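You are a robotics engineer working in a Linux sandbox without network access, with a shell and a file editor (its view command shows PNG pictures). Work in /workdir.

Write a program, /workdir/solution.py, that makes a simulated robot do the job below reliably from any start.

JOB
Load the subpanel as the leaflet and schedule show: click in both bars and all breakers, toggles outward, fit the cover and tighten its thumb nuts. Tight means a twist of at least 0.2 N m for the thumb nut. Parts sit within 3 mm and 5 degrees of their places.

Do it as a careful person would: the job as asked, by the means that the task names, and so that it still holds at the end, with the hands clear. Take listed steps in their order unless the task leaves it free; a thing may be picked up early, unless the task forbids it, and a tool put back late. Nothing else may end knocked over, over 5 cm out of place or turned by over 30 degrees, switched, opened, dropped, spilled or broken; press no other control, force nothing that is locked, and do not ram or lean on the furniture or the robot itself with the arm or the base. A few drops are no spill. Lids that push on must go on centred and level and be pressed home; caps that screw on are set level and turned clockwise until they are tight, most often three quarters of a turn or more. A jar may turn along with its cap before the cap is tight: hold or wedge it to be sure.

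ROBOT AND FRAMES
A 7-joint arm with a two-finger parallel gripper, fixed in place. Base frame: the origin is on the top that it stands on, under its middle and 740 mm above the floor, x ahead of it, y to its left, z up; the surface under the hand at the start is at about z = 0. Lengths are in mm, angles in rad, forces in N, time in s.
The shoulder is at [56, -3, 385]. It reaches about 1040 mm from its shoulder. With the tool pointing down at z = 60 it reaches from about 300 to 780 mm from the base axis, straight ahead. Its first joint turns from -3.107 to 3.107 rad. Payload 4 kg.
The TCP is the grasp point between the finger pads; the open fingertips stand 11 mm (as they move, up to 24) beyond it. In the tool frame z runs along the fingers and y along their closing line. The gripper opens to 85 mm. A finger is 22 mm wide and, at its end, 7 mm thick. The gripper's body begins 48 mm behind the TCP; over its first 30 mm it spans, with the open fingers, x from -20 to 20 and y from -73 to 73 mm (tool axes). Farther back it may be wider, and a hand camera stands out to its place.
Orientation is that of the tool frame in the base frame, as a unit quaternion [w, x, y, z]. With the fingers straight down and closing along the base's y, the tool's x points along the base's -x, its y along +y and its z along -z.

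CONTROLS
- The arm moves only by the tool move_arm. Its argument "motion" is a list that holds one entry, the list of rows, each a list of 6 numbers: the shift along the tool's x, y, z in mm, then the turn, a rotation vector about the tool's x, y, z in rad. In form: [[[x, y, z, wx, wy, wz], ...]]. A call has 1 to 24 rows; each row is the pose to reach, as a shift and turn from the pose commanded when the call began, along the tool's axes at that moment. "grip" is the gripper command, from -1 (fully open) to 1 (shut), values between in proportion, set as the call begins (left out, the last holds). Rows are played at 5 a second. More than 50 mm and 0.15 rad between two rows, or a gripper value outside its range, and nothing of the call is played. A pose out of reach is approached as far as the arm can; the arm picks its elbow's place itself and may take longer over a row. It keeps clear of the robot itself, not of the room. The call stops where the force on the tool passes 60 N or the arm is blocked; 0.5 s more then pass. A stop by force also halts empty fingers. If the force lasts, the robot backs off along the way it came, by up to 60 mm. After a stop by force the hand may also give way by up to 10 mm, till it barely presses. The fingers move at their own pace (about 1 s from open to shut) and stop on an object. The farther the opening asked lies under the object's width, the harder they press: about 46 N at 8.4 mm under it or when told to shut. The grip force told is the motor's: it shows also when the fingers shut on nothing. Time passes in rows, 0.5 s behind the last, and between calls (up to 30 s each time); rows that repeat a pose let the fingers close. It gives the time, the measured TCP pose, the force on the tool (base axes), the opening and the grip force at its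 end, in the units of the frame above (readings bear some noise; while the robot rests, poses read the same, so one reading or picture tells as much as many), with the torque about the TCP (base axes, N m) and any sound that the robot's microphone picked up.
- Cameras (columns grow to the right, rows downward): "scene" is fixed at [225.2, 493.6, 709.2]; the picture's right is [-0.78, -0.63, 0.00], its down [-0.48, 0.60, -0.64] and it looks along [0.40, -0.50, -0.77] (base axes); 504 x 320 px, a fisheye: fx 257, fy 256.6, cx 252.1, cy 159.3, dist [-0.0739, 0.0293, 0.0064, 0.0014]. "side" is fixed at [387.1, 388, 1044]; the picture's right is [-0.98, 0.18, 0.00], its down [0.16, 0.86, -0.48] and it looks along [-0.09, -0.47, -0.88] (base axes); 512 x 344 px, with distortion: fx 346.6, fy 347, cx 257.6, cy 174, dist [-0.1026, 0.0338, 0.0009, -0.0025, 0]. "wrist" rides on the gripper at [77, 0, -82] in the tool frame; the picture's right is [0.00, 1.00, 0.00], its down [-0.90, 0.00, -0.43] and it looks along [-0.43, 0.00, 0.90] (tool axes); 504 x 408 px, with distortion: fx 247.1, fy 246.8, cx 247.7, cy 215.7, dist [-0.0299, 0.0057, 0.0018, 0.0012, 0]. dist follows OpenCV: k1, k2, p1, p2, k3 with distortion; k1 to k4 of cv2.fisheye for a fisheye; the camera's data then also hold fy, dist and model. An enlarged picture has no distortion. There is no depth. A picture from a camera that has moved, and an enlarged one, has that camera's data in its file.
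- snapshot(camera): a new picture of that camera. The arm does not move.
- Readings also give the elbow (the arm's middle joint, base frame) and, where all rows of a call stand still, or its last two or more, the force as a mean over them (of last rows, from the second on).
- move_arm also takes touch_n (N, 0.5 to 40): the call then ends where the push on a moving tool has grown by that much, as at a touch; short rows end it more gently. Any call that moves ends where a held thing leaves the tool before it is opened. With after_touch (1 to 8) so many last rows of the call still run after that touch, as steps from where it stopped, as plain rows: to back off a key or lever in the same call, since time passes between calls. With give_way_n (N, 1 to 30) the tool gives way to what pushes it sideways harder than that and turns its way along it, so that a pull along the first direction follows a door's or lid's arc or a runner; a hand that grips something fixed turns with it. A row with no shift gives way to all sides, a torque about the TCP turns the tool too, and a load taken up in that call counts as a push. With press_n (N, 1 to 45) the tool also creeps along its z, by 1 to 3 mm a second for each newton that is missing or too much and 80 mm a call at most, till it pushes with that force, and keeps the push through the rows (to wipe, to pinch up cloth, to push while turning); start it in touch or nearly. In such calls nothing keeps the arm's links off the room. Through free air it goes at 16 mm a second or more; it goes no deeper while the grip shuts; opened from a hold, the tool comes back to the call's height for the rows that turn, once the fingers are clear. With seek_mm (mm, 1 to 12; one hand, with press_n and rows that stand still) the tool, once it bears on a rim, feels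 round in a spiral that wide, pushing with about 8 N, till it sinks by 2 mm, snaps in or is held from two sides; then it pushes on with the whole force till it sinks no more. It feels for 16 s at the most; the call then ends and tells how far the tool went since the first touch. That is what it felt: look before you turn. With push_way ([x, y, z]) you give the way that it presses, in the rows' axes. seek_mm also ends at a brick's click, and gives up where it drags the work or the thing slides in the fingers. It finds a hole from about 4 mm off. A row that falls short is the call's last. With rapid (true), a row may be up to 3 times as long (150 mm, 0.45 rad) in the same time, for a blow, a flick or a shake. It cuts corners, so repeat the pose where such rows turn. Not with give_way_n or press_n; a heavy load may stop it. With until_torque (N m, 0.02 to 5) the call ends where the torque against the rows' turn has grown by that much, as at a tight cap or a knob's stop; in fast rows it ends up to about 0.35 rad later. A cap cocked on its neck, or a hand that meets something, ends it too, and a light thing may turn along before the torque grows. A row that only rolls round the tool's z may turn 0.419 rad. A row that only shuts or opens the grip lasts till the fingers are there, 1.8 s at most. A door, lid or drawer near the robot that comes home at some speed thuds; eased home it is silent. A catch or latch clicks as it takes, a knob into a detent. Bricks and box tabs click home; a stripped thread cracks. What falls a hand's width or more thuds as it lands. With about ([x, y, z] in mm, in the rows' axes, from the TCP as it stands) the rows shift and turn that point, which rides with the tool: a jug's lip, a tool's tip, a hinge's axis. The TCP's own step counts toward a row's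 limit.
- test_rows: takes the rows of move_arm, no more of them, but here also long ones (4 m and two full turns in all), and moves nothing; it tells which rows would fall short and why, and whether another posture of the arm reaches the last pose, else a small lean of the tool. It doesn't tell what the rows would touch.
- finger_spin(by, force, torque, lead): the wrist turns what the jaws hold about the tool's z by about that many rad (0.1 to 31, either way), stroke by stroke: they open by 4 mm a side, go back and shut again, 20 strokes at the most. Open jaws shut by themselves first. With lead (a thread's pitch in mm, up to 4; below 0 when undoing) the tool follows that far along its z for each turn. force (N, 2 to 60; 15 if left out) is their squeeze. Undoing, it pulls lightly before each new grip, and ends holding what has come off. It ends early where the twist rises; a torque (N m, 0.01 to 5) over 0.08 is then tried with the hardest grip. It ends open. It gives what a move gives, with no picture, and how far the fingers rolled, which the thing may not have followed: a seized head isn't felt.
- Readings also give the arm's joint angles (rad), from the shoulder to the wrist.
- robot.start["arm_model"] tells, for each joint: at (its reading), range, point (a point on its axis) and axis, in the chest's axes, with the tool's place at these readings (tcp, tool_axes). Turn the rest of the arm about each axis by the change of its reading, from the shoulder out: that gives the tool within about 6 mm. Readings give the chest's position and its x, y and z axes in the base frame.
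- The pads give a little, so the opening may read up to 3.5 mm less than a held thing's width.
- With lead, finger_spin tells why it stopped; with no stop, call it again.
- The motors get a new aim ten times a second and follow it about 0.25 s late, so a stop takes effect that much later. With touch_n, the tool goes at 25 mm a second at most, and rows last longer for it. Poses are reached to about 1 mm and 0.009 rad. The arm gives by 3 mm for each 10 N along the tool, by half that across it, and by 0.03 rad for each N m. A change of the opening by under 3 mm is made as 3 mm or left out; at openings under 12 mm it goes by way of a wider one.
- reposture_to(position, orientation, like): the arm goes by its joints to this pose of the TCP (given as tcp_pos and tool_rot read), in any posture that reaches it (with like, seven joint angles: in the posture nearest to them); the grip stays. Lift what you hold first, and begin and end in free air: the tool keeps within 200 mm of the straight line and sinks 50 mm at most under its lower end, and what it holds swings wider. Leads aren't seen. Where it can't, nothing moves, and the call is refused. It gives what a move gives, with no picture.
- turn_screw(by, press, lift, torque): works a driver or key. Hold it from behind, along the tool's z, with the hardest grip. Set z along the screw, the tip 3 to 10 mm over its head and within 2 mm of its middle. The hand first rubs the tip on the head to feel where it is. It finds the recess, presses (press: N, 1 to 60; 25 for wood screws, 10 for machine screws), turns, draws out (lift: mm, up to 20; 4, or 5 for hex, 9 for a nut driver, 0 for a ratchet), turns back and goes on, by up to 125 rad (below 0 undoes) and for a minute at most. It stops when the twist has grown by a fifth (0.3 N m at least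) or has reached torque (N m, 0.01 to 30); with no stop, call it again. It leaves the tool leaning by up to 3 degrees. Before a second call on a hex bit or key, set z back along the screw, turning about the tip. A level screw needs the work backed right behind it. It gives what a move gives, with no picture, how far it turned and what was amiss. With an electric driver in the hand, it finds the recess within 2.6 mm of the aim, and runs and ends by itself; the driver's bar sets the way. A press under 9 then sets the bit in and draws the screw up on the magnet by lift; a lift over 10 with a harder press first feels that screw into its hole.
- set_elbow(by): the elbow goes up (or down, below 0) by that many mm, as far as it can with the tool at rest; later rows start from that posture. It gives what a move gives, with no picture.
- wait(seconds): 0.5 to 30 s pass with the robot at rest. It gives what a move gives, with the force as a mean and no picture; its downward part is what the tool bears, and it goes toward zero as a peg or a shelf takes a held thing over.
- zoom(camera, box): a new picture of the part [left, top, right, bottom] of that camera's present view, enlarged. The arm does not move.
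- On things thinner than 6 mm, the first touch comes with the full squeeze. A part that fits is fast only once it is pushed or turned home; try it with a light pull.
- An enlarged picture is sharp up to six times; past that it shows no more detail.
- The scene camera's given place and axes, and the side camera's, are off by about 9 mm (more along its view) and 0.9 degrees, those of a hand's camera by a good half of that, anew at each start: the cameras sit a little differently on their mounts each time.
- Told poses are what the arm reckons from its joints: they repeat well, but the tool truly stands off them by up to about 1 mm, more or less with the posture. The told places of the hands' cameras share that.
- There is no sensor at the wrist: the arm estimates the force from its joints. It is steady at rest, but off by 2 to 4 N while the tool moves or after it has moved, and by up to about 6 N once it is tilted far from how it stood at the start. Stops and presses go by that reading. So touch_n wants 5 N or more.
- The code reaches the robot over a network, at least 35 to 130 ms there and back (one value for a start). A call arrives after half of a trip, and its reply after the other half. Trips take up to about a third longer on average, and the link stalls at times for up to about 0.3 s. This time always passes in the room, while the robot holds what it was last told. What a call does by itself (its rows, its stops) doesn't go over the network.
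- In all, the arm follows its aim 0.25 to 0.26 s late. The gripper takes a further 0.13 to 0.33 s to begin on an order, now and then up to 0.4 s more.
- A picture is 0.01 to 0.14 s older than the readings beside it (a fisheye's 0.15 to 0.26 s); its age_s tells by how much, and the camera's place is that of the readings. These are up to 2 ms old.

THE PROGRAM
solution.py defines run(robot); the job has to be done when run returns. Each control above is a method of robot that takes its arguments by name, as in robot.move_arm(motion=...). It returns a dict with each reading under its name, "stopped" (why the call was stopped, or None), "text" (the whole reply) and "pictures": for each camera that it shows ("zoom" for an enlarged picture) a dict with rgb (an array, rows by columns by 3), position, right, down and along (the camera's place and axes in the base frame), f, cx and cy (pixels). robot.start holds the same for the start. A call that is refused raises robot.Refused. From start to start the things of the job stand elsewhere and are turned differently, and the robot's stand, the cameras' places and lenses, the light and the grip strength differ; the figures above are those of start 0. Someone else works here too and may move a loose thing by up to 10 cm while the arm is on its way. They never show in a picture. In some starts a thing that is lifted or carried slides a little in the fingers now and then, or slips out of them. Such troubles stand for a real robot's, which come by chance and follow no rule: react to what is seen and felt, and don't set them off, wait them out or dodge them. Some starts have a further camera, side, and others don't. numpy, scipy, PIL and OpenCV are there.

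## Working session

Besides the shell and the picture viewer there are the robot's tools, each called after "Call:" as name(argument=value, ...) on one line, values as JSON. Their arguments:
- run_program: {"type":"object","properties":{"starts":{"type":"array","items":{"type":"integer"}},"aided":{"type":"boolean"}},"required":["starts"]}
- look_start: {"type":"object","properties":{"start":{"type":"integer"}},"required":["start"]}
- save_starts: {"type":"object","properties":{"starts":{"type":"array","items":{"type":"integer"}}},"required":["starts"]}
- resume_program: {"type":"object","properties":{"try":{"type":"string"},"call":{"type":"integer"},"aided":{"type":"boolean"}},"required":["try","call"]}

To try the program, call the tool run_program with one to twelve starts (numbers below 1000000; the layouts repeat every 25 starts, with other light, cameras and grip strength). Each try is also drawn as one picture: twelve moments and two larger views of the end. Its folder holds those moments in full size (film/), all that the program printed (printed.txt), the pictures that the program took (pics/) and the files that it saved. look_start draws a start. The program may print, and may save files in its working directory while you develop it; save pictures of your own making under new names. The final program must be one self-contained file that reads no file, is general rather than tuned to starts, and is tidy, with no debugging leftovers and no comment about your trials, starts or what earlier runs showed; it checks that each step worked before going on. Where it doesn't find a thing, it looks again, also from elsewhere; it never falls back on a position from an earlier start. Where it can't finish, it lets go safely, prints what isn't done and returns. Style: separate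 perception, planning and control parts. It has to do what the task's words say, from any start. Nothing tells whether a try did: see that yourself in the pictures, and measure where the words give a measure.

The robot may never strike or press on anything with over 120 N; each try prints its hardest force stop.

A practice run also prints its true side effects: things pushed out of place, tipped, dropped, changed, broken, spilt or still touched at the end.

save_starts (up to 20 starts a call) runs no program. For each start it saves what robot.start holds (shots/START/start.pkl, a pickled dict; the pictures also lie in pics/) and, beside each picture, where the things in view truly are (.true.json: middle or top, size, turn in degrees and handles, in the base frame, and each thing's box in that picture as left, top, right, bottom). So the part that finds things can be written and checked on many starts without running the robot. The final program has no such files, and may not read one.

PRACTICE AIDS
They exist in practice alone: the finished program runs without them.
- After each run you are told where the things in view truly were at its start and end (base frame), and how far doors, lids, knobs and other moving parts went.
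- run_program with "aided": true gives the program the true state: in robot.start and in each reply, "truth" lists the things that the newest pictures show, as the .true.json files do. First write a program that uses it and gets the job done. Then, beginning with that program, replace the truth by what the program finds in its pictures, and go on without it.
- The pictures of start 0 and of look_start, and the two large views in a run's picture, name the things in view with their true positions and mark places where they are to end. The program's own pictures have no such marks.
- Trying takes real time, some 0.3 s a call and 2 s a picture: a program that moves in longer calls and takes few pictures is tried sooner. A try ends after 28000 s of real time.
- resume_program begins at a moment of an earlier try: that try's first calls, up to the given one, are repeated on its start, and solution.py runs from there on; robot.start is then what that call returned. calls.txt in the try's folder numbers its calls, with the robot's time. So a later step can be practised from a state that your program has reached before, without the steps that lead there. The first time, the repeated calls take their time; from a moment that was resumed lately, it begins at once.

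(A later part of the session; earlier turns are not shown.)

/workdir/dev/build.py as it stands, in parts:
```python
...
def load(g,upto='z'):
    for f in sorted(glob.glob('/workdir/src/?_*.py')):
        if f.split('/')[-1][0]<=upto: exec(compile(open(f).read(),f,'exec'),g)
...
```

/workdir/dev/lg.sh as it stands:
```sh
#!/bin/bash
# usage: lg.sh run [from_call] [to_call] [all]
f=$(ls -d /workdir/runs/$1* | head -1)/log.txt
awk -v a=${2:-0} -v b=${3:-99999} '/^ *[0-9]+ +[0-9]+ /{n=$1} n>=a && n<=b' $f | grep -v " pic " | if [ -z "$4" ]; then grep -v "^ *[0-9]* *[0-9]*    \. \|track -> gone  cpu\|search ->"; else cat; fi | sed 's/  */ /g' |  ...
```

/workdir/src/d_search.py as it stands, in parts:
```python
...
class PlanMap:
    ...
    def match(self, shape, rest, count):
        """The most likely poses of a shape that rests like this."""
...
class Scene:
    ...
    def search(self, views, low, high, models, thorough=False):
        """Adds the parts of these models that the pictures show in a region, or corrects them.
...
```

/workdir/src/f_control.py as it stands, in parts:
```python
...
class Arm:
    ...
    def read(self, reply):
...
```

```bash
cd /workdir; W=125 dev/lg.sh 031_start5 170 255 all | grep "touch_n\|in_hand\|install\|SETB\|pick_up\|carry" | cut -c1-105; echo; W=125 dev/lg.sh 031_start5 770 852 all | grep "touch_n\|in_hand\|install\|SETB\|pick_up\|carry\|press" | cut -c1-115; echo; dev/lg.sh 031_start29 280 1200 | grep -v "^<" | grep "SETB\|=====\|pick_up <\|in_hand\|carry\|noroute" | sed 's/cpu=.*//; s/mis=.*//; s/seen=[0-9.]* //' | cut -c1-90 | awk '/=====/{if(bad)printf "%s",buf; buf=""; bad=0} /SETB/{bad=1} {buf=buf $0 "\n"} END{if(bad)printf "%s",buf}' | uniq -f2 | head -120
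```

```text
 171 358 . 7 touch_n=12 p [ 447.7 -183.2 54.8] F [ 0.9 -0.6 1.8] Tz 0.1 op 26.0 q [-0.9 1.4 -0.2 1.1 -0.5
 174 361 pick_up -> w=14 tilt=60 cpu=0.1
 178 369 in_hand s=0.64 seen=0.47 w=135 [-0.2 -0.4 0.4 0.1 -0. -0. ] 
 178 369 carry -> place=True tilt=30 cpu=0.4
 178 369 install 
 178 369 fit install s=0.63 seen=0.30 [ 0.1 1.6 -0.5 0.1 -0.1 -0. ]
 180 373 . 8 touch_n=10 p [319.3 -12.7 77. ] F [0.1 0.8 0.2] Tz 0.15 op 13.9 q [ 0.1 0.9 0.2 2. -0.2 0.8 
 185 378 . 4 touch_n=8.0 p [319.9 -12.3 73.3] F [ 0.7 -0.9 -1.2] Tz 0.11 op 13.9 q [ 0.1 0.9 0.2 2. -0.2 
 191 383 . 3 touch_n=8.0 p [319.5 -13. 71.7] F [1.3 1.9 1.7] Tz 0.1 op 13.9 q [ 0.1 0.9 0.2 2. -0.2 0.8 0
 197 389 . 4 touch_n=8.0 p [320.2 -12.8 71.8] F [0.1 0.6 0.8] Tz 0.07 op 13.9 q [ 0.1 0.9 0.2 2. -0.2 0.8
 202 393 . 4 touch_n=8.0 p [319.5 -12.7 71.5] F [0. 0.1 1.3] Tz -0.06 op 13.9 q [ 0.1 0.9 0.2 2. -0.2 0.8
 208 399 . 3 touch_n=8.0 p [319.5 -12.7 71.5] F [-0.4 0.5 1.8] Tz 0.03 op 13.9 q [ 0.1 0.9 0.2 2. -0.2 0.
 214 404 . 3 touch_n=8.0 p [319.1 -13.1 71.5] F [-1.5 1.5 1.1] Tz 0.03 op 13.9 q [ 0.1 0.9 0.2 2. -0.2 0.
 220 410 . 4 touch_n=8.0 p [318.7 -12.5 71.8] F [-1.3 0.1 0. ] Tz -0.07 op 13.9 q [ 0.1 0.9 0.2 2. -0.2 0
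 223 413 . 3 touch_n=8.0 p [319.7 -13.2 71.6] F [-1. 0. 0.8] Tz -0.04 op 13.9 q [ 0.1 0.9 0.2 2. -0.2 0.8
 228 418 . 4 touch_n=8.0 p [319.8 -12.4 72.6] F [ 0.6 -2.9 -0.1] Tz -0.03 op 13.9 q [ 0.1 0.9 0.2 2. -0.2
 230 420 SETBACK it does not go in
 233 428 in_hand s=0.67 seen=0.48 w=187 [ 0.5 0.1 -0.5 -0. 0.1 0. ] 
 233 428 carry -> place=False tilt=30 cpu=0.4
 235 433 . 11 touch_n=8 p [ 447. -169.8 32.4] F [-2.1 -1.1 2.6] Tz -0.18 op 13.9 q [-0.5 1.1 0.3 1.6 -0.8
 240 439 pick_up <ground ba [ 447 -161 9] +z s=0.52 g=0.3 scr=2.0>
 245 451 . 7 touch_n=12 p [ 446.1 -163.4 30.7] F [-0.8 -0.3 1.6] Tz -0.07 op 26.0 q [-0.4 1. 0.2 1.8 -0.8
 248 455 pick_up -> w=14 tilt=15 cpu=0.1
 250 459 in_hand s=0.77 seen=0.68 w=254 [ 0.5 -0. 0.3 -0. 0. -0.3] 
 250 459 carry -> place=True tilt=15 cpu=0.5
 250 459 install 
 250 459 fit install s=0.68 seen=0.30 [-0.1 1.8 -0.6 0.1 -0.1 -0.2]
 252 463 . 8 touch_n=10 p [314.6 -12.9 77.1] F [-1.2 -1.5 1.4] Tz 0.05 op 13.9 q [ 0. 0.8 0.1 2.2 -0.1 0.
 254 465 . 4 touch_n=8.0 p [313.1 -12.6 69.8] F [-1.7 1.1 2.6] Tz -0.01 op 13.9 q [ 0. 0.8 0.1 2.2 -0.1 0

 772 1409 . 7 touch_n=12 p [414. 572.8 29.6] F [0.5 0.8 2.9] Tz -0.03 op 53.9 q [ 1.6 1.6 0.3 0.9 1.1 1.2 -2.4] el 
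 776 1414 pick_up -> w=42 tilt=75 cpu=0.1
 778 1419 in_hand s=0.53 seen=0.41 w=240 [ 0.2 -0.7 -0.4 -0.1 0. -0. ] 
 778 1419 carry -> place=True tilt=15 cpu=1.6
 778 1419 install 
 778 1419 fit install s=0.66 seen=0.12 [ 0.9 -0.3 -0.3 0. -0.1 0.1]
 780 1425 . 14 touch_n=10 p [302.3 57.8 93.1] F [ 0.9 0.1 -1.2] Tz 0.04 op 41.9 q [-0.1 0.8 -0.3 2.3 0.4 0.4 -0.6] 
 784 1429 . 4 touch_n=8.0 p [303.7 58.3 90.2] F [ 2.5 2.3 -0.7] Tz -0.03 op 41.9 q [-0. 0.8 -0.3 2.3 0.4 0.4 -0.6] 
 789 1433 . 3 touch_n=8.0 p [303. 58.6 89.9] F [ 0.3 0.3 -1.8] Tz 0.02 op 41.9 q [-0. 0.8 -0.3 2.2 0.4 0.4 -0.6] el
 794 1438 . 4 touch_n=8.0 p [303.9 58. 90.2] F [-2.2 0.9 -0.3] Tz -0.03 op 41.9 q [-0.1 0.8 -0.3 2.2 0.4 0.5 -0.6] 
 800 1443 . 4 touch_n=8.0 p [304. 57.8 90.2] F [-3.7 2.7 -1.1] Tz -0.01 op 41.9 q [-0.1 0.8 -0.3 2.2 0.4 0.4 -0.6] 
 804 1447 . 4 touch_n=8.0 p [303.6 58.4 89.8] F [-2.7 1.5 -2. ] Tz -0.01 op 41.9 q [-0. 0.8 -0.3 2.3 0.4 0.4 -0.6] 
 810 1453 . 4 touch_n=8.0 p [303. 58.1 90.1] F [-0.7 0.9 -0.9] Tz -0.07 op 41.9 q [-0. 0.8 -0.3 2.3 0.4 0.4 -0.6] e
 815 1458 . 3 touch_n=8.0 p [302.2 59. 90.4] F [ 0.1 -2.8 -1.7] Tz -0.02 op 41.9 q [-0. 0.8 -0.3 2.2 0.4 0.4 -0.6] 
 819 1461 . 3 touch_n=8.0 p [303.9 58.3 89.9] F [-1.6 -0.5 -2.9] Tz -0.12 op 41.9 q [-0. 0.8 -0.3 2.3 0.4 0.4 -0.6]
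 825 1467 . 4 touch_n=8.0 p [303.9 59.3 89.8] F [-0.7 -3. -3.2] Tz -0.07 op 41.9 q [-0. 0.8 -0.3 2.2 0.4 0.4 -0.6] 
 827 1469 SETBACK it does not go in
 830 1478 in_hand s=0.63 seen=0.40 w=346 [-0.3 -2.2 -0.9 -3.3 -0.2 -0.2] SLID
 832 1480 in_hand s=0.62 seen=0.40 w=353 [-0. 0.1 -0. -0. -0. -0. ] 
 832 1480 carry -> place=False tilt=12 cpu=2.9
 834 1485 . 10 touch_n=8 p [395.7 386.1 71.9] F [-0.5 -2.2 -1.9] Tz 0.08 op 41.9 q [ 0.9 1. -0. 1.4 0.2 0.9 0.5] el
 839 1490 pick_up <range bre [395 381 34] +z s=0.56 g=0.4 mis=0.45/1.46>
 843 1499 . 7 touch_n=12 p [394.8 382.7 68.8] F [-1.1 -0.9 1.6] Tz 0.18 op 54.2 q [ 0.9 1. -0.1 1.5 0.2 0.8 0.5] el
 846 1503 pick_up -> w=42 tilt=8 cpu=0.1
 848 1509 in_hand s=0.53 seen=0.40 w=231 [-0.7 0.2 0.3 -0. -0. -0.1] 
 848 1509 carry -> place=True tilt=8 cpu=1.6
 848 1509 install 
 848 1509 fit install s=0.63 seen=0.11 [ 0.6 -0.2 -0.3 0. -0. 0.2]
 850 1515 . 14 touch_n=10 p [299.3 58.6 91.3] F [-1.1 1.3 -1. ] Tz 0.06 op 41.9 q [ 0.3 0.7 0.1 2.4 -0.4 0.2 0.2] e
 852 1517 . 3 touch_n=8.0 p [300. 58.2 84.3] F [-0.8 0.8 -1.4] Tz -0.04 op 41.9 q [ 0.2 0.7 0.1 2.4 -0.4 0.2 0.2] e

 503 928 fill ===== 7 ground fault breaker left column, place 6
 507 932 pick_up <ground fa [481 242 12] -y s=0.59 g=0.3 
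 513 942 SETBACK the fingers met something
 516 945 pick_up <ground fa [481 240 13] -y s=0.67 g=0.3 
 524 961 SETBACK the fingers met something
 527 964 pick_up <ground fa [482 232 12] -y s=0.83 g=0.3 
 532 973 SETBACK the fingers met something
 535 976 pick_up <ground fa [481 232 12] -y s=0.81 g=0.3 
 543 989 noroute
 543 989 SETBACK the hand cannot get there
 543 989 noroute
 543 989 SETBACK the hand cannot get there
 543 989 noroute
 543 989 SETBACK the hand cannot get there
 554 1018 pick_up <ground fa [535 -85 12] -y s=0.69 g=0.3 
 566 1040 in_hand s=0.68 w=297 [ 0.3 0. -1. 0. -0.1 0. ] 
 566 1040 carry -> place=False tilt=75 
 571 1047 pick_up <ground fa [307 490 34] +z s=0.69 g=0.3 
 584 1076 in_hand s=0.58 w=255 [-0.2 0.2 -0.1 0. -0. 0. ] 
 584 1076 carry -> place=True tilt=0 
 665 1209 fill ===== 10 20 A breaker right column, place 3
 668 1213 pick_up <20 A brea [161 500 12] +y s=0.79 g=0.3 
 681 1234 in_hand s=0.72 w=360 [-0.3 -1. -3.5 1.4 -0.1 0.2] SLID
 686 1248 in_hand s=0.77 w=408 [ 0. -0.1 0.2 0. -0. 0. ] 
 686 1248 carry -> place=False tilt=61 
 690 1255 pick_up <20 A brea [167 508 34] +z s=0.79 g=0.3 
 702 1280 in_hand s=0.52 w=285 [-0.1 4.4 2.8 7.2 0. 0.1] SLID
 704 1286 in_hand s=0.58 w=271 [ 0.1 -5.7 -3.5 -4.1 -0.2 -0. ] SLID
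 706 1288 in_hand s=0.56 w=267 [ 0.1 -0.1 -0. -0. -0. -0. ] 
 706 1288 carry -> place=False tilt=3 
 710 1295 pick_up <20 A brea [166 528 34] +z s=0.79 g=0.3 
 719 1308 in_hand s=0.52 w=279 [-0.3 4.4 2.8 6.5 -0.1 0. ] SLID
 721 1314 in_hand s=0.58 w=281 [-0.1 -5.8 -3.7 -3.7 -0.1 0. ] SLID
 723 1316 in_hand s=0.58 w=293 [ 0.1 -0.2 -0.2 -0. 0. -0. ] 
 723 1316 carry -> place=False tilt=3 
 727 1323 pick_up <20 A brea [166 528 34] +z s=0.79 g=0.3 
 736 1336 in_hand s=0.52 w=297 [-0.6 3.7 1.6 6.7 0.1 0.1] SLID
 738 1342 in_hand s=0.58 w=290 [ 0.2 -4.9 -3. -3.6 -0.3 -0.1] SLID
 740 1344 in_hand s=0.58 w=302 [ 0.1 -0.1 -0.1 -0. -0. -0. ] 
 740 1344 carry -> place=False tilt=3 
 744 1351 pick_up <20 A brea [166 528 34] +z s=0.79 g=0.3 
 753 1364 in_hand s=0.54 w=322 [-0.2 3.8 1.9 6.3 -0. 0.1] SLID
 755 1370 in_hand s=0.59 w=288 [ 0.1 -5. -3.2 -3.5 -0.2 -0.1] SLID
 757 1372 in_hand s=0.56 w=274 [ 0.1 -0. -0. -0. -0. -0. ] 
 757 1372 carry -> place=False tilt=3 
 761 1379 SETBACK it could not be turned the right way
 764 1381 pick_up <20 A brea [166 528 34] +z s=0.72 g=0.3 
 773 1396 in_hand s=0.53 w=306 [-0.4 3.1 0.9 6.3 0. 0.1] SLID
 775 1402 in_hand s=0.64 w=308 [-0. -3.9 -1. -5.4 -0.1 0.2] SLID
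 777 1404 in_hand s=0.59 w=268 [ 0.1 -0. 0.1 0. 0. 0. ] 
 777 1404 carry -> place=False tilt=1 
 781 1411 pick_up <20 A brea [166 528 34] +z s=0.72 g=0.3 
 790 1424 in_hand s=0.50 w=254 [-0.2 3.1 0.1 6.8 -0.1 0.1] SLID
 792 1430 in_hand s=0.58 w=280 [-0.2 -4.4 -1.9 -4.3 -0.1 -0.1] SLID
 794 1432 in_hand s=0.57 w=282 [ 0.1 -0. -0. -0. 0. 0. ] 
 794 1432 carry -> place=False tilt=3 
 799 1440 pick_up <20 A brea [166 528 34] +z s=0.72 g=0.3 
 808 1453 in_hand s=0.52 w=287 [-0.2 4.1 2.5 6.9 -0.1 0.1] SLID
 810 1458 in_hand s=0.57 w=255 [ 0.1 -5.7 -3.5 -4.1 -0.3 -0.1] SLID
 812 1461 in_hand s=0.57 w=274 [ 0.1 -0. 0. 0. -0. -0. ] 
 812 1461 carry -> place=False tilt=3 
 816 1468 pick_up <20 A brea [166 528 34] +z s=0.72 g=0.3 
 827 1482 in_hand s=0.52 w=281 [-0.3 3.9 2.3 6.5 -0.1 0. ] SLID
 829 1488 in_hand s=0.59 w=291 [-0. -5.2 -3.4 -3.7 -0.1 0.2] SLID
 831 1490 in_hand s=0.56 w=276 [ 0.1 -0. -0.1 0. 0. 0.1] 
 831 1490 carry -> place=False tilt=3 
 835 1497 pick_up <20 A brea [166 528 34] +z s=0.72 g=0.3 
 844 1511 in_hand s=0.54 w=313 [-0.2 3.9 1.9 6.6 0.1 0.1] SLID
 846 1516 in_hand s=0.59 w=292 [ 0.2 -5. -3.1 -3.9 -0.2 -0.1] SLID
 848 1518 in_hand s=0.56 w=285 [ 0.1 -0.1 -0. 0. -0. -0.1] 
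 848 1518 carry -> place=False tilt=3 
 852 1526 SETBACK it could not be turned the right way
 855 1528 pick_up <20 A brea [166 528 34] +z s=0.74 g=0.3 
 864 1542 in_hand s=0.51 w=273 [0.2 4.7 2.8 7. 0.1 0. ] SLID
 866 1548 in_hand s=0.59 w=298 [ 0.2 -5.9 -3.7 -4.1 -0.2 -0.1] SLID
 868 1550 in_hand s=0.57 w=296 [-0. -0.1 -0. 0. -0. -0. ] 
 868 1550 carry -> place=False tilt=3 
 872 1557 pick_up <20 A brea [166 528 34] +z s=0.74 g=0.3 
 881 1571 in_hand s=0.52 w=294 [0.4 3.1 0.5 6.4 0. 0. ] SLID
 883 1576 in_hand s=0.63 w=303 [-0.1 -3.9 -0.7 -5.4 -0.1 -0. ] SLID
 885 1579 in_hand s=0.62 w=309 [ 0.1 -0. 0.1 0. -0. -0. ] 
 885 1579 carry -> place=False tilt=1 
 889 1586 pick_up <20 A brea [166 528 34] +z s=0.74 g=0.3 
 898 1599 in_hand s=0.51 w=273 [-0.1 3.4 0.3 7.1 -0.2 -0. ] SLID
 900 1605 in_hand s=0.61 w=282 [-0.1 -3.7 -0. -5.8 -0.1 0.1] SLID
 902 1607 in_hand s=0.59 w=267 [-0. -0.1 -0.1 0. 0. 0. ] 
 902 1607 carry -> place=False tilt=1 
 906 1614 pick_up <20 A brea [166 528 34] +z s=0.74 g=0.3 
 915 1628 in_hand s=0.53 w=297 [0.2 4.4 2.3 6.4 0.2 0.1] SLID
 917 1633 in_hand s=0.58 w=277 [ 0.2 -5.5 -3.4 -3.8 -0.4 -0.1] SLID
 919 1635 in_hand s=0.57 w=285 [ 0.1 -0.1 -0. 0. -0. -0.1] 
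 919 1635 carry -> place=False tilt=3 
 923 1642 pick_up <20 A brea [166 528 34] +z s=0.74 g=0.3 
 932 1656 in_hand s=0.54 w=309 [-0.3 3.9 1.7 6.5 -0. 0.1] SLID
 934 1661 in_hand s=0.57 w=276 [ 0.1 -4.9 -2.9 -3.9 -0.2 -0. ] SLID
 936 1663 in_hand s=0.58 w=297 [ 0.1 -0.1 0. 0. -0. -0. ] 
 936 1663 carry -> place=False tilt=3 
 940 1670 SETBACK it could not be turned the right way
 943 1672 pick_up <20 A brea [166 528 34] +z s=0.71 g=0.3 
 952 1686 in_hand s=0.52 w=287 [ 0.2 4.2 2.3 6.6 0.1 -0. ] SLID
 954 1692 in_hand s=0.60 w=310 [ 0.1 -5.3 -3.4 -3.6 -0.2 -0. ] SLID
 956 1694 in_hand s=0.58 w=308 [ 0. -0.1 -0. -0. -0. -0.1] 
 956 1694 carry -> place=False tilt=3 
 960 1701 pick_up <20 A brea [166 528 34] +z s=0.71 g=0.3 
 969 1715 in_hand s=0.50 w=265 [0.2 4.6 2.5 6.6 0.1 0. ] SLID
 971 1720 in_hand s=0.58 w=273 [ 0.1 -6. -3.8 -4.2 -0.1 0.1] SLID
 973 1722 in_hand s=0.58 w=300 [ 0. -0.1 0.1 0. -0. -0. ] 
 973 1722 carry -> place=False tilt=2 
 978 1730 pick_up <20 A brea [166 528 34] +z s=0.71 g=0.3 
 987 1744 in_hand s=0.50 w=264 [ 0. 3.5 2. 5.9 0.1 -0.1] SLID
 989 1749 in_hand s=0.60 w=299 [ 0.2 -5.2 -3.3 -3.4 -0.3 -0. ] SLID
 991 1751 in_hand s=0.58 w=293 [ 0. -0.1 -0.1 -0. -0. -0. ] 
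 991 1751 carry -> place=False tilt=3 
 995 1758 pick_up <20 A brea [166 528 34] +z s=0.71 g=0.3 
1004 1772 in_hand s=0.51 w=186 [ 0.1 -0.1 0.2 0.1 0. 0.1] 
1004 1772 carry -> place=True tilt=0 
1013 1785 fill ===== 11 range breaker right column, place 4
1016 1789 pick_up <range bre [493 777 25] +y s=0.65 g=0.4 
1028 1815 in_hand s=0.23 w=-78 [ 0.2 7.1 5. -21. 0.2 -0.1] SLID
1028 1815 SETBACK it cannot be made out in the fingers
```

```bash
cd /workdir; cat dev/v_hold.py; W=140 dev/lg.sh 031_start29 509 545 all | grep -v "^<" | sed 's/ Tz [^ ]*//; s/ el [0-9]*//' | grep "touch_n\|SETB\|grip=\|fit\|pick" ; W=170 dev/lg.sh 031_start29 1018 1050 all | sed 's/ Tz [^ ]*//; s/ el [0-9]*//'
```

```text
from d import *
run=sys.argv[1]; ims=[]
for n in map(int,sys.argv[2:]):
    v=RV(run,n); im=canvas(v,1.5,1.2); sh=v.part.model.shape; g=Grip(*v.d['held'])
    f,_=fit_in_hand(sh,g,v.part.pose[2,:3],v,v.scene.solids() if 0 else Boxes()); draw(im,v,sh,v.tool@inverse(g.pose),(0,0,255),1); draw(im,v,sh,f.pose,(0,255,0),1)
    t=[t for t in v.d['truth'] if np.linalg.norm(np.array(t.get('centre',[0,0,0]))-apply(f.pose,sh.middle))<40] if v.d['truth'] else []
    print(n,apply(v.tool@inverse(g.pose),sh.middle),apply(f.pose,sh.middle),round(np.degrees(np.arccos(min(1,f.pose[2,2]))),1),[(x['centre'],x['tilt']) for x in t])
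    cv2.putText(im,str(n),(4,16),0,.6,(0,0,255),2); ims.append(im)
mosaic(ims,2)
 510 938 fit take s=0.77 seen=0.49 [-0.4 -0.4 0.2 -0.1 0.1 -0. ]
 512 941 . 8 touch_n=12 p [460.2 235.1 41.8] F [-0.3 -1.3 3.7] op 63.6 q [ 0.6 0.9 0.1 1.8 -0.1 0.4 -0.5] stopped in row 8: t
 513 942 SETBACK the fingers met something
 516 945 pick_up <ground fa [481 240 13] -y s=0.67 g=0.3 mis=0.48/0.81>
 521 957 fit take s=0.72 seen=0.22 [ 0.1 0.5 -1.3 0. 0. -0. ]
 523 959 . 7 touch_n=12 p [461.5 234.6 41.3] F [ 0.6 -0.5 2.7] op 63.6 q [ 0.5 0.9 -0.1 1.8 0.2 0.4 2.4] stopped in row 7: to
 524 961 SETBACK the fingers met something
 527 964 pick_up <ground fa [482 232 12] -y s=0.83 g=0.3 mis=0.09/0.36>
 529 969 fit take s=0.73 seen=0.39 [ 0.6 0.2 -0.6 0. 0.1 -0. ]
 531 972 . 7 touch_n=12 p [465.8 226.8 48.5] F [ 0.1 -0.2 3.8] op 63.2 q [ 0.4 1. -0.2 1.5 0.1 0.9 2.5] stopped in row 5: to
 532 973 SETBACK the fingers met something
 535 976 pick_up <ground fa [481 232 12] -y s=0.81 g=0.3 mis=0.07/0.35>
 536 979 . 1 grip=-1.0 p [496.8 188. 170.5] F [ 0.2 0.6 -1. ] op 85.2 q [ 0.1 0.7 -0.1 1.7 -0.3 0.8 1.9]
 538 982 fit take s=0.70 seen=0.46 [ 0.9 0.1 -0.9 0. -0.1 0. ]
 540 985 . 8 touch_n=12 p [489.4 235.5 16.8] F [1.5 0.8 0.8] op 85.2 q [ 0.4 1. -0.1 1.7 0.2 0.4 2.5]
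 542 988 . 1 grip=1.0 p [489.5 235.4 17.9] F [0.9 0.1 0.1] op 82.8 q [ 0.4 1. -0.1 1.7 0.2 0.5 2.5]
 543 989 pick_up -> w=76 tilt=0 cpu=0.2
 543 989 SETBACK the hand cannot get there
 543 989 SETBACK the hand cannot get there
 543 989 SETBACK the hand cannot get there
1018 1800 . 10 p [493.6 733.6 58.4] F [ 0.9 -1.1 0.2] op 85.2 q [ 0.6 1.5 -0.8 0.8 0.5 0.3 0.9]
1019 1803 . set_elbow by=300 p [493.2 734. 59.1] F [ 1.7 -1.7 0.2] op 85.2 q [ 0.8 1.4 -0.3 0.9 -0.7 0.3 1.6] OOR row 1
1020 1803 fit take s=0.74 seen=0.42 [-0.6 -0.4 -0.2 0.1 -0.2 -0. ]
1021 1804 . 1 p [494.4 734.4 59.3] F [ 1.6 -2.7 0. ] op 85.2 q [ 0.8 1.4 -0.3 0.9 -0.7 0.4 1.6]
1022 1806 . 8 touch_n=12 p [495.9 758.9 33.9] F [ 0.8 -2.7 -0.2] op 85.2 q [ 0.8 1.5 -0.2 0.7 -0.7 0.4 1.5]
1023 1807 . 1 p [496.6 760.2 34.9] F [ 0.3 -2. -0.2] op 85.2 q [ 0.8 1.5 -0.2 0.7 -0.7 0.4 1.5]
1024 1808 . 1 p [497.4 758.8 34.7] F [ 1. -0.9 -0.5] op 85.2 q [ 0.8 1.5 -0.2 0.7 -0.7 0.4 1.5]
1025 1810 . 1 grip=1.0 p [496.8 759.1 35.2] F [ 2.2 -2. -0.3] op 83.1 q [ 0.8 1.5 -0.2 0.7 -0.7 0.4 1.5]
1026 1811 . 3 p [496.9 759.1 54.2] F [ 0.8 -0.6 -2.9] op 83.1 q [ 0.8 1.4 -0.2 0.7 -0.7 0.4 1.5]
1026 1811 pick_up -> w=76 tilt=46 cpu=0.2
1027 1815 . 20 p [284.7 528.4 60.1] F [ 1.8 -4. -4.5] op 83.1 q [ 0.8 1.5 -0.2 0.6 -0.4 1.6 2.4]
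1028 1815 in_hand s=0.23 seen=0.30 w=-78 [ 0.2 7.1 5. -21. 0.2 -0.1] SLID
1028 1815 SETBACK it cannot be made out in the fingers
1028 1815 PRINT range breaker, right column, place 4: it cannot be made out in the fingers; trying again
1028 1815 recover 
1029 1820 . 5 p [184.8 527.6 60.1] F [ 0.8 -1.3 -3.1] op 83.1 q [ 0.9 1.3 -0.3 1. -0.4 1.3 2.3]
1030 1820 in_hand s=0.22 seen=0.28 w=-90 [ 0. 5. 3.7 -15.6 0.3 -0.1] SLID
1030 1820 SETBACK it cannot be made out in the fingers
1031 1824 . 2 p [184.8 527.6 60.4] F [ 1. -1.1 -3. ] op 83.1 q [ 0.9 1.3 -0.3 1. -0.4 1.3 2.3]
1032 1824 in_hand s=0.22 seen=0.27 w=-79 [ -0.1 4. 3.5 -14.4 0.3 -0. ] SLID
1032 1824 SETBACK it cannot be made out in the fingers
1033 1826 . 3 p [184.6 527.8 100.7] F [ 0.4 -0.8 -2.6] op 83.1 q [ 0.9 1.2 -0.3 1.1 -0.4 1.3 2.3]
1034 1828 . 2 p [184.7 527.5 60.5] F [ 3.1 -2.8 -5.9] op 83.1 q [ 0.9 1.3 -0.3 1. -0.4 1.3 2.4]
1034 1828 set_down 
1035 1829 . 1 p [185. 527.4 60.2] F [ 3. -2.9 -6.2] op 83.1 q [ 0.9 1.3 -0.3 1. -0.4 1.3 2.4]
1036 1831 . 10 touch_n=8 p [184.7 528.1 41.4] F [ 1.4 -1.6 -2. ] op 83.1 q [ 0.9 1.4 -0.3 1. -0.4 1.3 2.4] stopped in row 9: touch
1036 1831 let_go snaps=11 pops=0
1037 1833 . 3 p [209.3 528.4 66.2] F [-0.1 -1.6 -2.6] op 83.1 q [ 0.9 1.3 -0.3 1. -0.4 1.3 2.3]
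1037 1833 inspect <range bre [166 528 25] +y s=0.65 g=0.4 mis=0.23/2.09>
1038 1835 . 8 p [207. 501.6 184.2] F [ 1.6 0. -3.8] op 83.1 q [ 1.1 0.7 -0. 1.6 -0.4 0.8 1.8]
1040 1835 track -> gone <range bre [166 528 25] +y s=0.65 g=0.4 mis=0.23/2.09> cpu=0.1
1040 1835 search -> 5 cpu=1.9
1040 1835 inspect -> None cpu=2.1
1040 1835 tour 
1041 1839 . 7 p [282.1 485.6 219.1] F [ 1.9 -1.5 -4.6] op 83.1 q [ 0.8 0.8 0.1 1.4 -0.7 1.2 1.4]
1043 1842 . 8 p [517.3 487.3 240.2] F [ 0.3 -1.8 -2.8] op 83.1 q [ 0.8 1.1 0.4 0.7 -0.7 1.5 0.3]
1045 1846 . 13 p [429.6 -27.8 247.1] F [ 1.3 0.3 -1.2] op 83.1 q [ 0.6 0.6 0.9 1.9 -0.4 1. 0.3]
1046 1848 . set_elbow by=300 p [429.6 -28.1 247.4] F [ 1.3 0.2 -2.4] op 83.1 q [ 0.2 0.4 0.3 1.9 -0.1 1. -0. ] OOR row 1
1048 1850 . 7 p [ 689.6 -140.9 248.6] F [ 2.2 -2.5 -2.2] op 83.1 q [-0.1 1.1 0.3 0.6 -0.2 1.6 0.1]
1050 1854 . 11 p [ 228.8 -186.6 226.9] F [ 2.7 -0.4 -2.3] op 83.1 q [ 0.4 0.5 0.9 2.3 0.1 0.7 -1. ]
```

```bash
cd /workdir; for r in 36 5; do grep -B1 "SETBACK it slipped" runs/031_start$r/log.txt | grep -v "SETBACK\|^--" | sed 's/  */ /g; s/ F .* op/ op/; s/ q .* el [0-9]*//; s/; the commanded.*//' | cut -c1-150; done; for r in 29 35 36 49 2 3 5; do echo $r $(grep -c "pick_up ->" runs/031_start$r/log.txt) $(grep -c "SLID" runs/031_start$r/log.txt) $(grep -c "SETBACK it slipped" runs/031_start$r/log.txt); done; W=150 dev/lg.sh 031_start3 376 392 all | sed 's/ Tz [^ ]*//'; W=150 dev/lg.sh 031_start36 280 345 | sed 's/cpu=.*//'
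```

```text
 226 432 . wait seconds=0.5 p [531. 114.1 160.7] op 0.0
 441 811 . wait seconds=0.5 p [468.8 -97.6 161.5] op 0.0
 475 865 . wait seconds=0.5 p [504.4 -53.5 87.7] op 0.0
 587 1058 . wait seconds=0.5 p [502.2 131.4 99.4] op 0.0
 665 1206 . wait seconds=0.5 p [ 364.4 -148.9 230.2] op 0.0
 741 1336 . wait seconds=0.5 p [374.8 300.8 56.3] op 0.0
 758 1365 . wait seconds=0.5 p [373.7 298.4 58. ] op 0.0
 776 1398 . wait seconds=0.5 p [386.1 307.7 57.8] op 0.0
 879 1581 . wait seconds=0.5 p [303.5 104. 93.4] op 0.0
 362 656 . wait seconds=0.5 p [ 81.2 385. 164.7] op 0.0
 516 934 . wait seconds=0.5 p [ 434.9 -186.4 68.2] op 0.0
 666 1211 . wait seconds=0.5 p [300.6 395.8 129. ] op 0.0
 701 1274 . wait seconds=0.5 p [386.1 393.9 119.6] op 0.0
 872 1553 . wait seconds=0.5 p [152.9 411.1 128.8] op 0.0
 990 1775 . wait seconds=0.5 p [332. 302.6 200.3] op 0.0
29 43 38 0
35 33 3 0
36 48 2 9
49 33 0 0
2 33 2 0
3 34 1 0
5 45 2 6
 376 704 . 22 p [205.3 369. 119.4] F [ 0. 0.1 -3.2] op 42.0 q [ 1.7 1.2 0.6 1.3 -0.2 1.5 0.4] el 533
 377 706 . set_elbow by=300 p [205.7 369.2 119.5] F [-0.1 -0.7 -3.7] op 42.0 q [ 1.6 1.1 0.4 1.3 -0. 1.5 0.2] el 556 OOR row 1
 378 713 . 22 p [163.6 503.6 91.2] F [-5.7 -3.5 -2.5] op 42.0 q [ 1.9 1.4 -0.1 1.3 1.2 1.6 -2.8] el 451
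 379 713 in_hand s=0.67 seen=0.25 w=286 [ 0.3 0.1 -0.7 0.1 0.1 -0. ] 
 379 713 carry -> place=False tilt=76 cpu=1.3
 379 713 set_down 
 380 714 . 1 p [163.5 503.7 91.5] F [-5.4 -3.6 -2.5] op 42.0 q [ 1.9 1.4 -0.1 1.3 1.2 1.6 -2.8] el 451
 381 717 . 10 touch_n=8 p [162.8 504.1 63.5] F [-5.9 -3.7 3.5] op 42.0 q [ 1.9 1.5 -0.1 1.3 1.2 1.6 -2.8] el 424
 381 717 let_go snaps=6 pops=0
 382 718 . 1 p [161.6 503.9 63.7] F [-5. -3.3 2.7] op 42.0 q [ 1.9 1.5 -0.1 1.3 1.2 1.6 -2.8] el 423
 383 718 . 1 p [158.6 503.4 63.6] F [-5.3 -3.3 1.6] op 42.0 q [ 1.9 1.5 -0.1 1.3 1.2 1.6 -2.8] el 424
 384 719 . 1 p [156.5 502.1 63.9] F [-5.4 -2.9 -0.5] op 42.0 q [ 1.9 1.5 -0.1 1.3 1.2 1.6 -2.8] el 424
 385 720 . 1 p [156.6 502.1 63.9] F [-6. -2.9 -0.4] op 42.0 q [ 1.9 1.5 -0.1 1.3 1.2 1.6 -2.8] el 424 stops so far: 1 stopped in row 1: the ar
 386 721 . wait seconds=0.5 p [156.6 502.1 63.9] F [-5.9 -2.7 -0.4] op 42.0 q [ 1.9 1.5 -0.1 1.3 1.2 1.6 -2.8] el 424 stops so far: 1
 387 722 . 1 grip=-0.27 p [156.6 502. 63.8] F [-5.9 -3.2 -1.1] op 54.0 q [ 1.9 1.5 -0.1 1.3 1.2 1.6 -2.8] el 424 stops so far: 1
 388 723 . 3 p [156.7 502.1 63.8] F [-6.6 -3.1 -0.6] op 54.0 q [ 1.9 1.5 -0.1 1.3 1.2 1.6 -2.8] el 424 stops so far: 2 stopped in row 1: the a
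 388 723 pick_up <15 A brea [182 504 34] +z s=0.71 g=0.3 mis=0.07/1.74>
 389 729 . 22 p [161.1 491.6 118.9] F [-3.5 -1.6 -1.5] op 54.0 q [ 1.5 1.1 -0.5 1.5 1.2 1.4 -1. ] el 569 stops so far: 2
 390 730 . set_elbow by=300 p [160.9 491.9 119.2] F [-3.2 -1.2 -0.5] op 54.0 q [ 1.7 1. -0.1 1.5 0.9 1.2 -0.9] el 595 OOR row 1 stops so far: 
 391 735 . 22 p [170.5 503.9 103.4] F [-1.6 0.5 -1.5] op 54.0 q [ 1.2 1. -0.6 1.6 1. 0.9 0.9] el 624 stops so far: 2
 392 737 . set_elbow by=300 p [170.6 504.1 103.7] F [-2.9 -0.2 -1.4] op 54.0 q [ 1.3 0.9 -0.3 1.6 0.7 0.8 1. ] el 650 OOR row 1 stops so far:
 286 540 let_go snaps=4 pops=0
 289 543 fill ===== 4 ground fault breaker left column, place 3
 289 543 inspect <ground fa [498 12 12] -y s=0.72 g=0.4 mis=0.06/0.38>
 292 547 inspect -> <ground fa [499 12 12] -y s=0.68 g=0.4 mis=0.22/0.46> 
 292 547 pick_up <ground fa [499 12 12] -y s=0.68 g=0.4 mis=0.22/0.46>
 295 555 fit take s=0.76 seen=0.41 [-0.4 0.3 -0.6 -0. 0.7 0. ]
 301 563 SETBACK the fingers did not close on it as they should
 301 563 PRINT ground fault breaker, left column, place 3: the fingers did not close on it as they should; trying again
 301 563 recover 
 301 563 inspect <ground fa [498 13 12] -y s=0.68 g=0.4 mis=0.22/0.46>
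 304 566 track -> gone <ground fa [498 13 12] -y s=0.68 g=0.4 mis=0.22/0.46> 
 304 566 inspect -> None 
 304 566 inspect <ground fa [547 79 12] -y s=0.78 g=0.4 mis=0.11/0.39>
 308 572 inspect -> <ground fa [546 79 12] -y s=0.77 g=0.3 mis=0.14/0.41> 
 308 572 pick_up <ground fa [546 79 12] -y s=0.77 g=0.3 mis=0.14/0.41>
 311 581 fit take s=0.78 seen=0.48 [-0.9 0.2 -0.8 0. -0.1 0. ]
 316 588 pick_up -> w=76 tilt=15 
 318 591 in_hand s=0.75 seen=0.42 w=552 [-0.3 0.4 0.1 0.1 0. 0. ] 
 318 591 carry -> place=False tilt=15 
 318 591 set_down 
 320 596 let_go snaps=4 pops=0
 322 598 pick_up <ground fa [517 -83 12] -y s=0.77 g=0.3 mis=0.14/0.41>
 325 604 fit take s=0.86 seen=0.37 [-0.7 -0.4 1.3 0. 0.2 -0. ]
 330 611 pick_up -> w=42 tilt=30 
 333 618 in_hand s=0.78 seen=0.34 w=399 [ 0. 0.2 -0.9 -0. -0.2 0. ] 
 333 618 carry -> place=False tilt=60 
 333 618 set_down 
 335 623 let_go snaps=4 pops=0
 337 625 pick_up <ground fa [517 -83 34] +z s=0.77 g=0.3 mis=0.14/0.41>
 340 632 fit take s=0.78 seen=0.50 [-1.1 1.2 -0.1 0. -0. 0.2]
 345 639 pick_up -> w=42 tilt=0 
```

```bash
cd /workdir; cat > dev/t_drop.py <<'E'
import re,sys,glob,pickle,numpy as np
for d in sorted(sum([glob.glob(f'/workdir/runs/{r}_*') for r in sys.argv[1:]],[])):
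    L=open(d+'/log.txt').read().split('\n'); t0=p0=None; path=0
    try: panel=pickle.load(open(d+'/state00.pkl','rb'))['scene']['panel']
    except: continue
    for i,l in enumerate(L):
        m=re.match(r' *(\d+) +(\d+) +\. (\S+).* p \[([^\]]*)\]',l)
        if m: p=np.array(m[4].split(),float); t=int(m[2]); pp=p
        if 'pick_up ->' in l: t0,p0=t,p; g=l.split('->')[1].split('cpu')[0]
        if m and 'held thing left' in l and t0:
            q=(np.linalg.inv(panel)@np.r_[p,1])[:3]
            print(d[-11:],m[1],g,f'dt={t-t0} dist={np.linalg.norm(p-p0):.0f} rows={m[3]}',re.search('in row (\d+)',l)[1],'panel',q.round())
E
python dev/t_drop.py 031; grep -h "heard\|thud" runs/031_start36/log.txt runs/031_start5/log.txt | grep -v snap | sed 's/.* el [0-9]*//' | cut -c1-200 | sort | uniq -c | sort -rn | head; for r in 35 36 2 3 5 29; do grep -h SLID runs/031_start$r/log.txt | head -3 | sed "s/  */ /g; s/^/$r/"; done
```

```text
/031_start3 1344  w=25 tilt=30  dt=368 dist=306 rows=13 5 panel [-60. -62. 159.]
031_start36 225  w=42 tilt=0  dt=1 dist=85 rows=14 4 panel [-408.  -51.  161.]
031_start36 440  w=42 tilt=8  dt=1 dist=112 rows=17 6 panel [-215.   56.  161.]
031_start36 474  w=42 tilt=30  dt=2 dist=54 rows=20 5 panel [-271.   50.   88.]
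031_start36 586  w=42 tilt=15  dt=4 dist=152 rows=15 15 panel [-399.  -84.   99.]
031_start36 664  w=42 tilt=0  dt=3 dist=372 rows=17 10 panel [-104.   20.  230.]
031_start36 740  w=42 tilt=15  dt=2 dist=13 rows=19 7 panel [-427. -294.   56.]
031_start36 757  w=42 tilt=15  dt=2 dist=15 rows=19 7 panel [-424. -293.   58.]
031_start36 775  w=42 tilt=30  dt=2 dist=18 rows=19 6 panel [-440. -291.   58.]
031_start36 878  w=42 tilt=15  dt=1 dist=4 rows=17 1 panel [-238. -203.   93.]
/031_start5 361  w=42 tilt=8  dt=1 dist=120 rows=16 4 panel [-282. -231.  165.]
/031_start5 515  w=42 tilt=30  dt=3 dist=20 rows=21 11 panel [286. 128.  68.]
/031_start5 665  w=42 tilt=30  dt=5 dist=82 rows=13 5 panel [-295.  -12.  129.]
/031_start5 700  w=42 tilt=30  dt=7 dist=73 rows=13 12 panel [-294.   73.  119.]
/031_start5 871  w=42 tilt=45  dt=1 dist=128 rows=22 4 panel [-309. -160.  129.]
/031_start5 989  w=42 tilt=15  dt=2 dist=137 rows=15 6 panel [-202.   20.  200.]
/031_start5 1471  w=25 tilt=20  dt=272 dist=560 rows=13 7 panel [-50.  -5. 204.]
      1  heard: thud stopped in row 6: the held thing left the tool; the commanded pose is now the measured one
      1  heard: thud stopped in row 10: the held thing left the tool; the commanded pose is now the measured one
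35 295 560 in_hand s=0.35 seen=0.18 w=32 [ 9.9 -17.2 -0.8 0. 0. 51.1] SLID
35 438 824 in_hand s=0.30 seen=0.32 w=-6 [ 0.1 5.9 -3.7 -22.2 -0.2 0.1] SLID
35 443 838 in_hand s=0.32 seen=0.32 w=17 [ 0. -0.6 0.5 3.2 0.1 -0.1] SLID
36 84 180 in_hand s=0.71 seen=0.62 w=197 [ 1.5 26.4 0.6 0.2 0. -0.9] SLID
36 263 504 in_hand s=0.68 seen=0.41 w=422 [ 0. 1.1 -9.1 -1.9 0. -0.1] SLID
2 241 471 in_hand s=0.54 seen=0.43 w=344 [-0.1 -3.1 1.3 -5.8 0.1 -0.1] SLID
2 243 476 in_hand s=0.56 seen=0.39 w=265 [ 0.3 3.5 -1.4 3.4 -0.1 0.2] SLID
3 375 699 in_hand s=0.70 seen=0.25 w=303 [ 0.6 2.1 -4.3 -1.5 0.2 -0. ] SLID
5 737 1344 in_hand s=0.55 seen=0.43 w=232 [-0. -0.2 -4.3 -1.1 -0.3 -0.2] SLID
5 830 1478 in_hand s=0.63 seen=0.40 w=346 [-0.3 -2.2 -0.9 -3.3 -0.2 -0.2] SLID
29 681 1234 in_hand s=0.72 seen=0.26 w=360 [-0.3 -1. -3.5 1.4 -0.1 0.2] SLID
29 702 1280 in_hand s=0.52 seen=0.42 w=285 [-0.1 4.4 2.8 7.2 0. 0.1] SLID
29 704 1286 in_hand s=0.58 seen=0.37 w=271 [ 0.1 -5.7 -3.5 -4.1 -0.2 -0. ] SLID/workdir/dev/t_drop.py:12: SyntaxWarning: invalid escape sequence '\d'
  print(d[-11:],m[1],g,f'dt={t-t0} dist={np.linalg.norm(p-p0):.0f} rows={m[3]}',re.search('in row (\d+)',l)[1],'panel',q.round())
```

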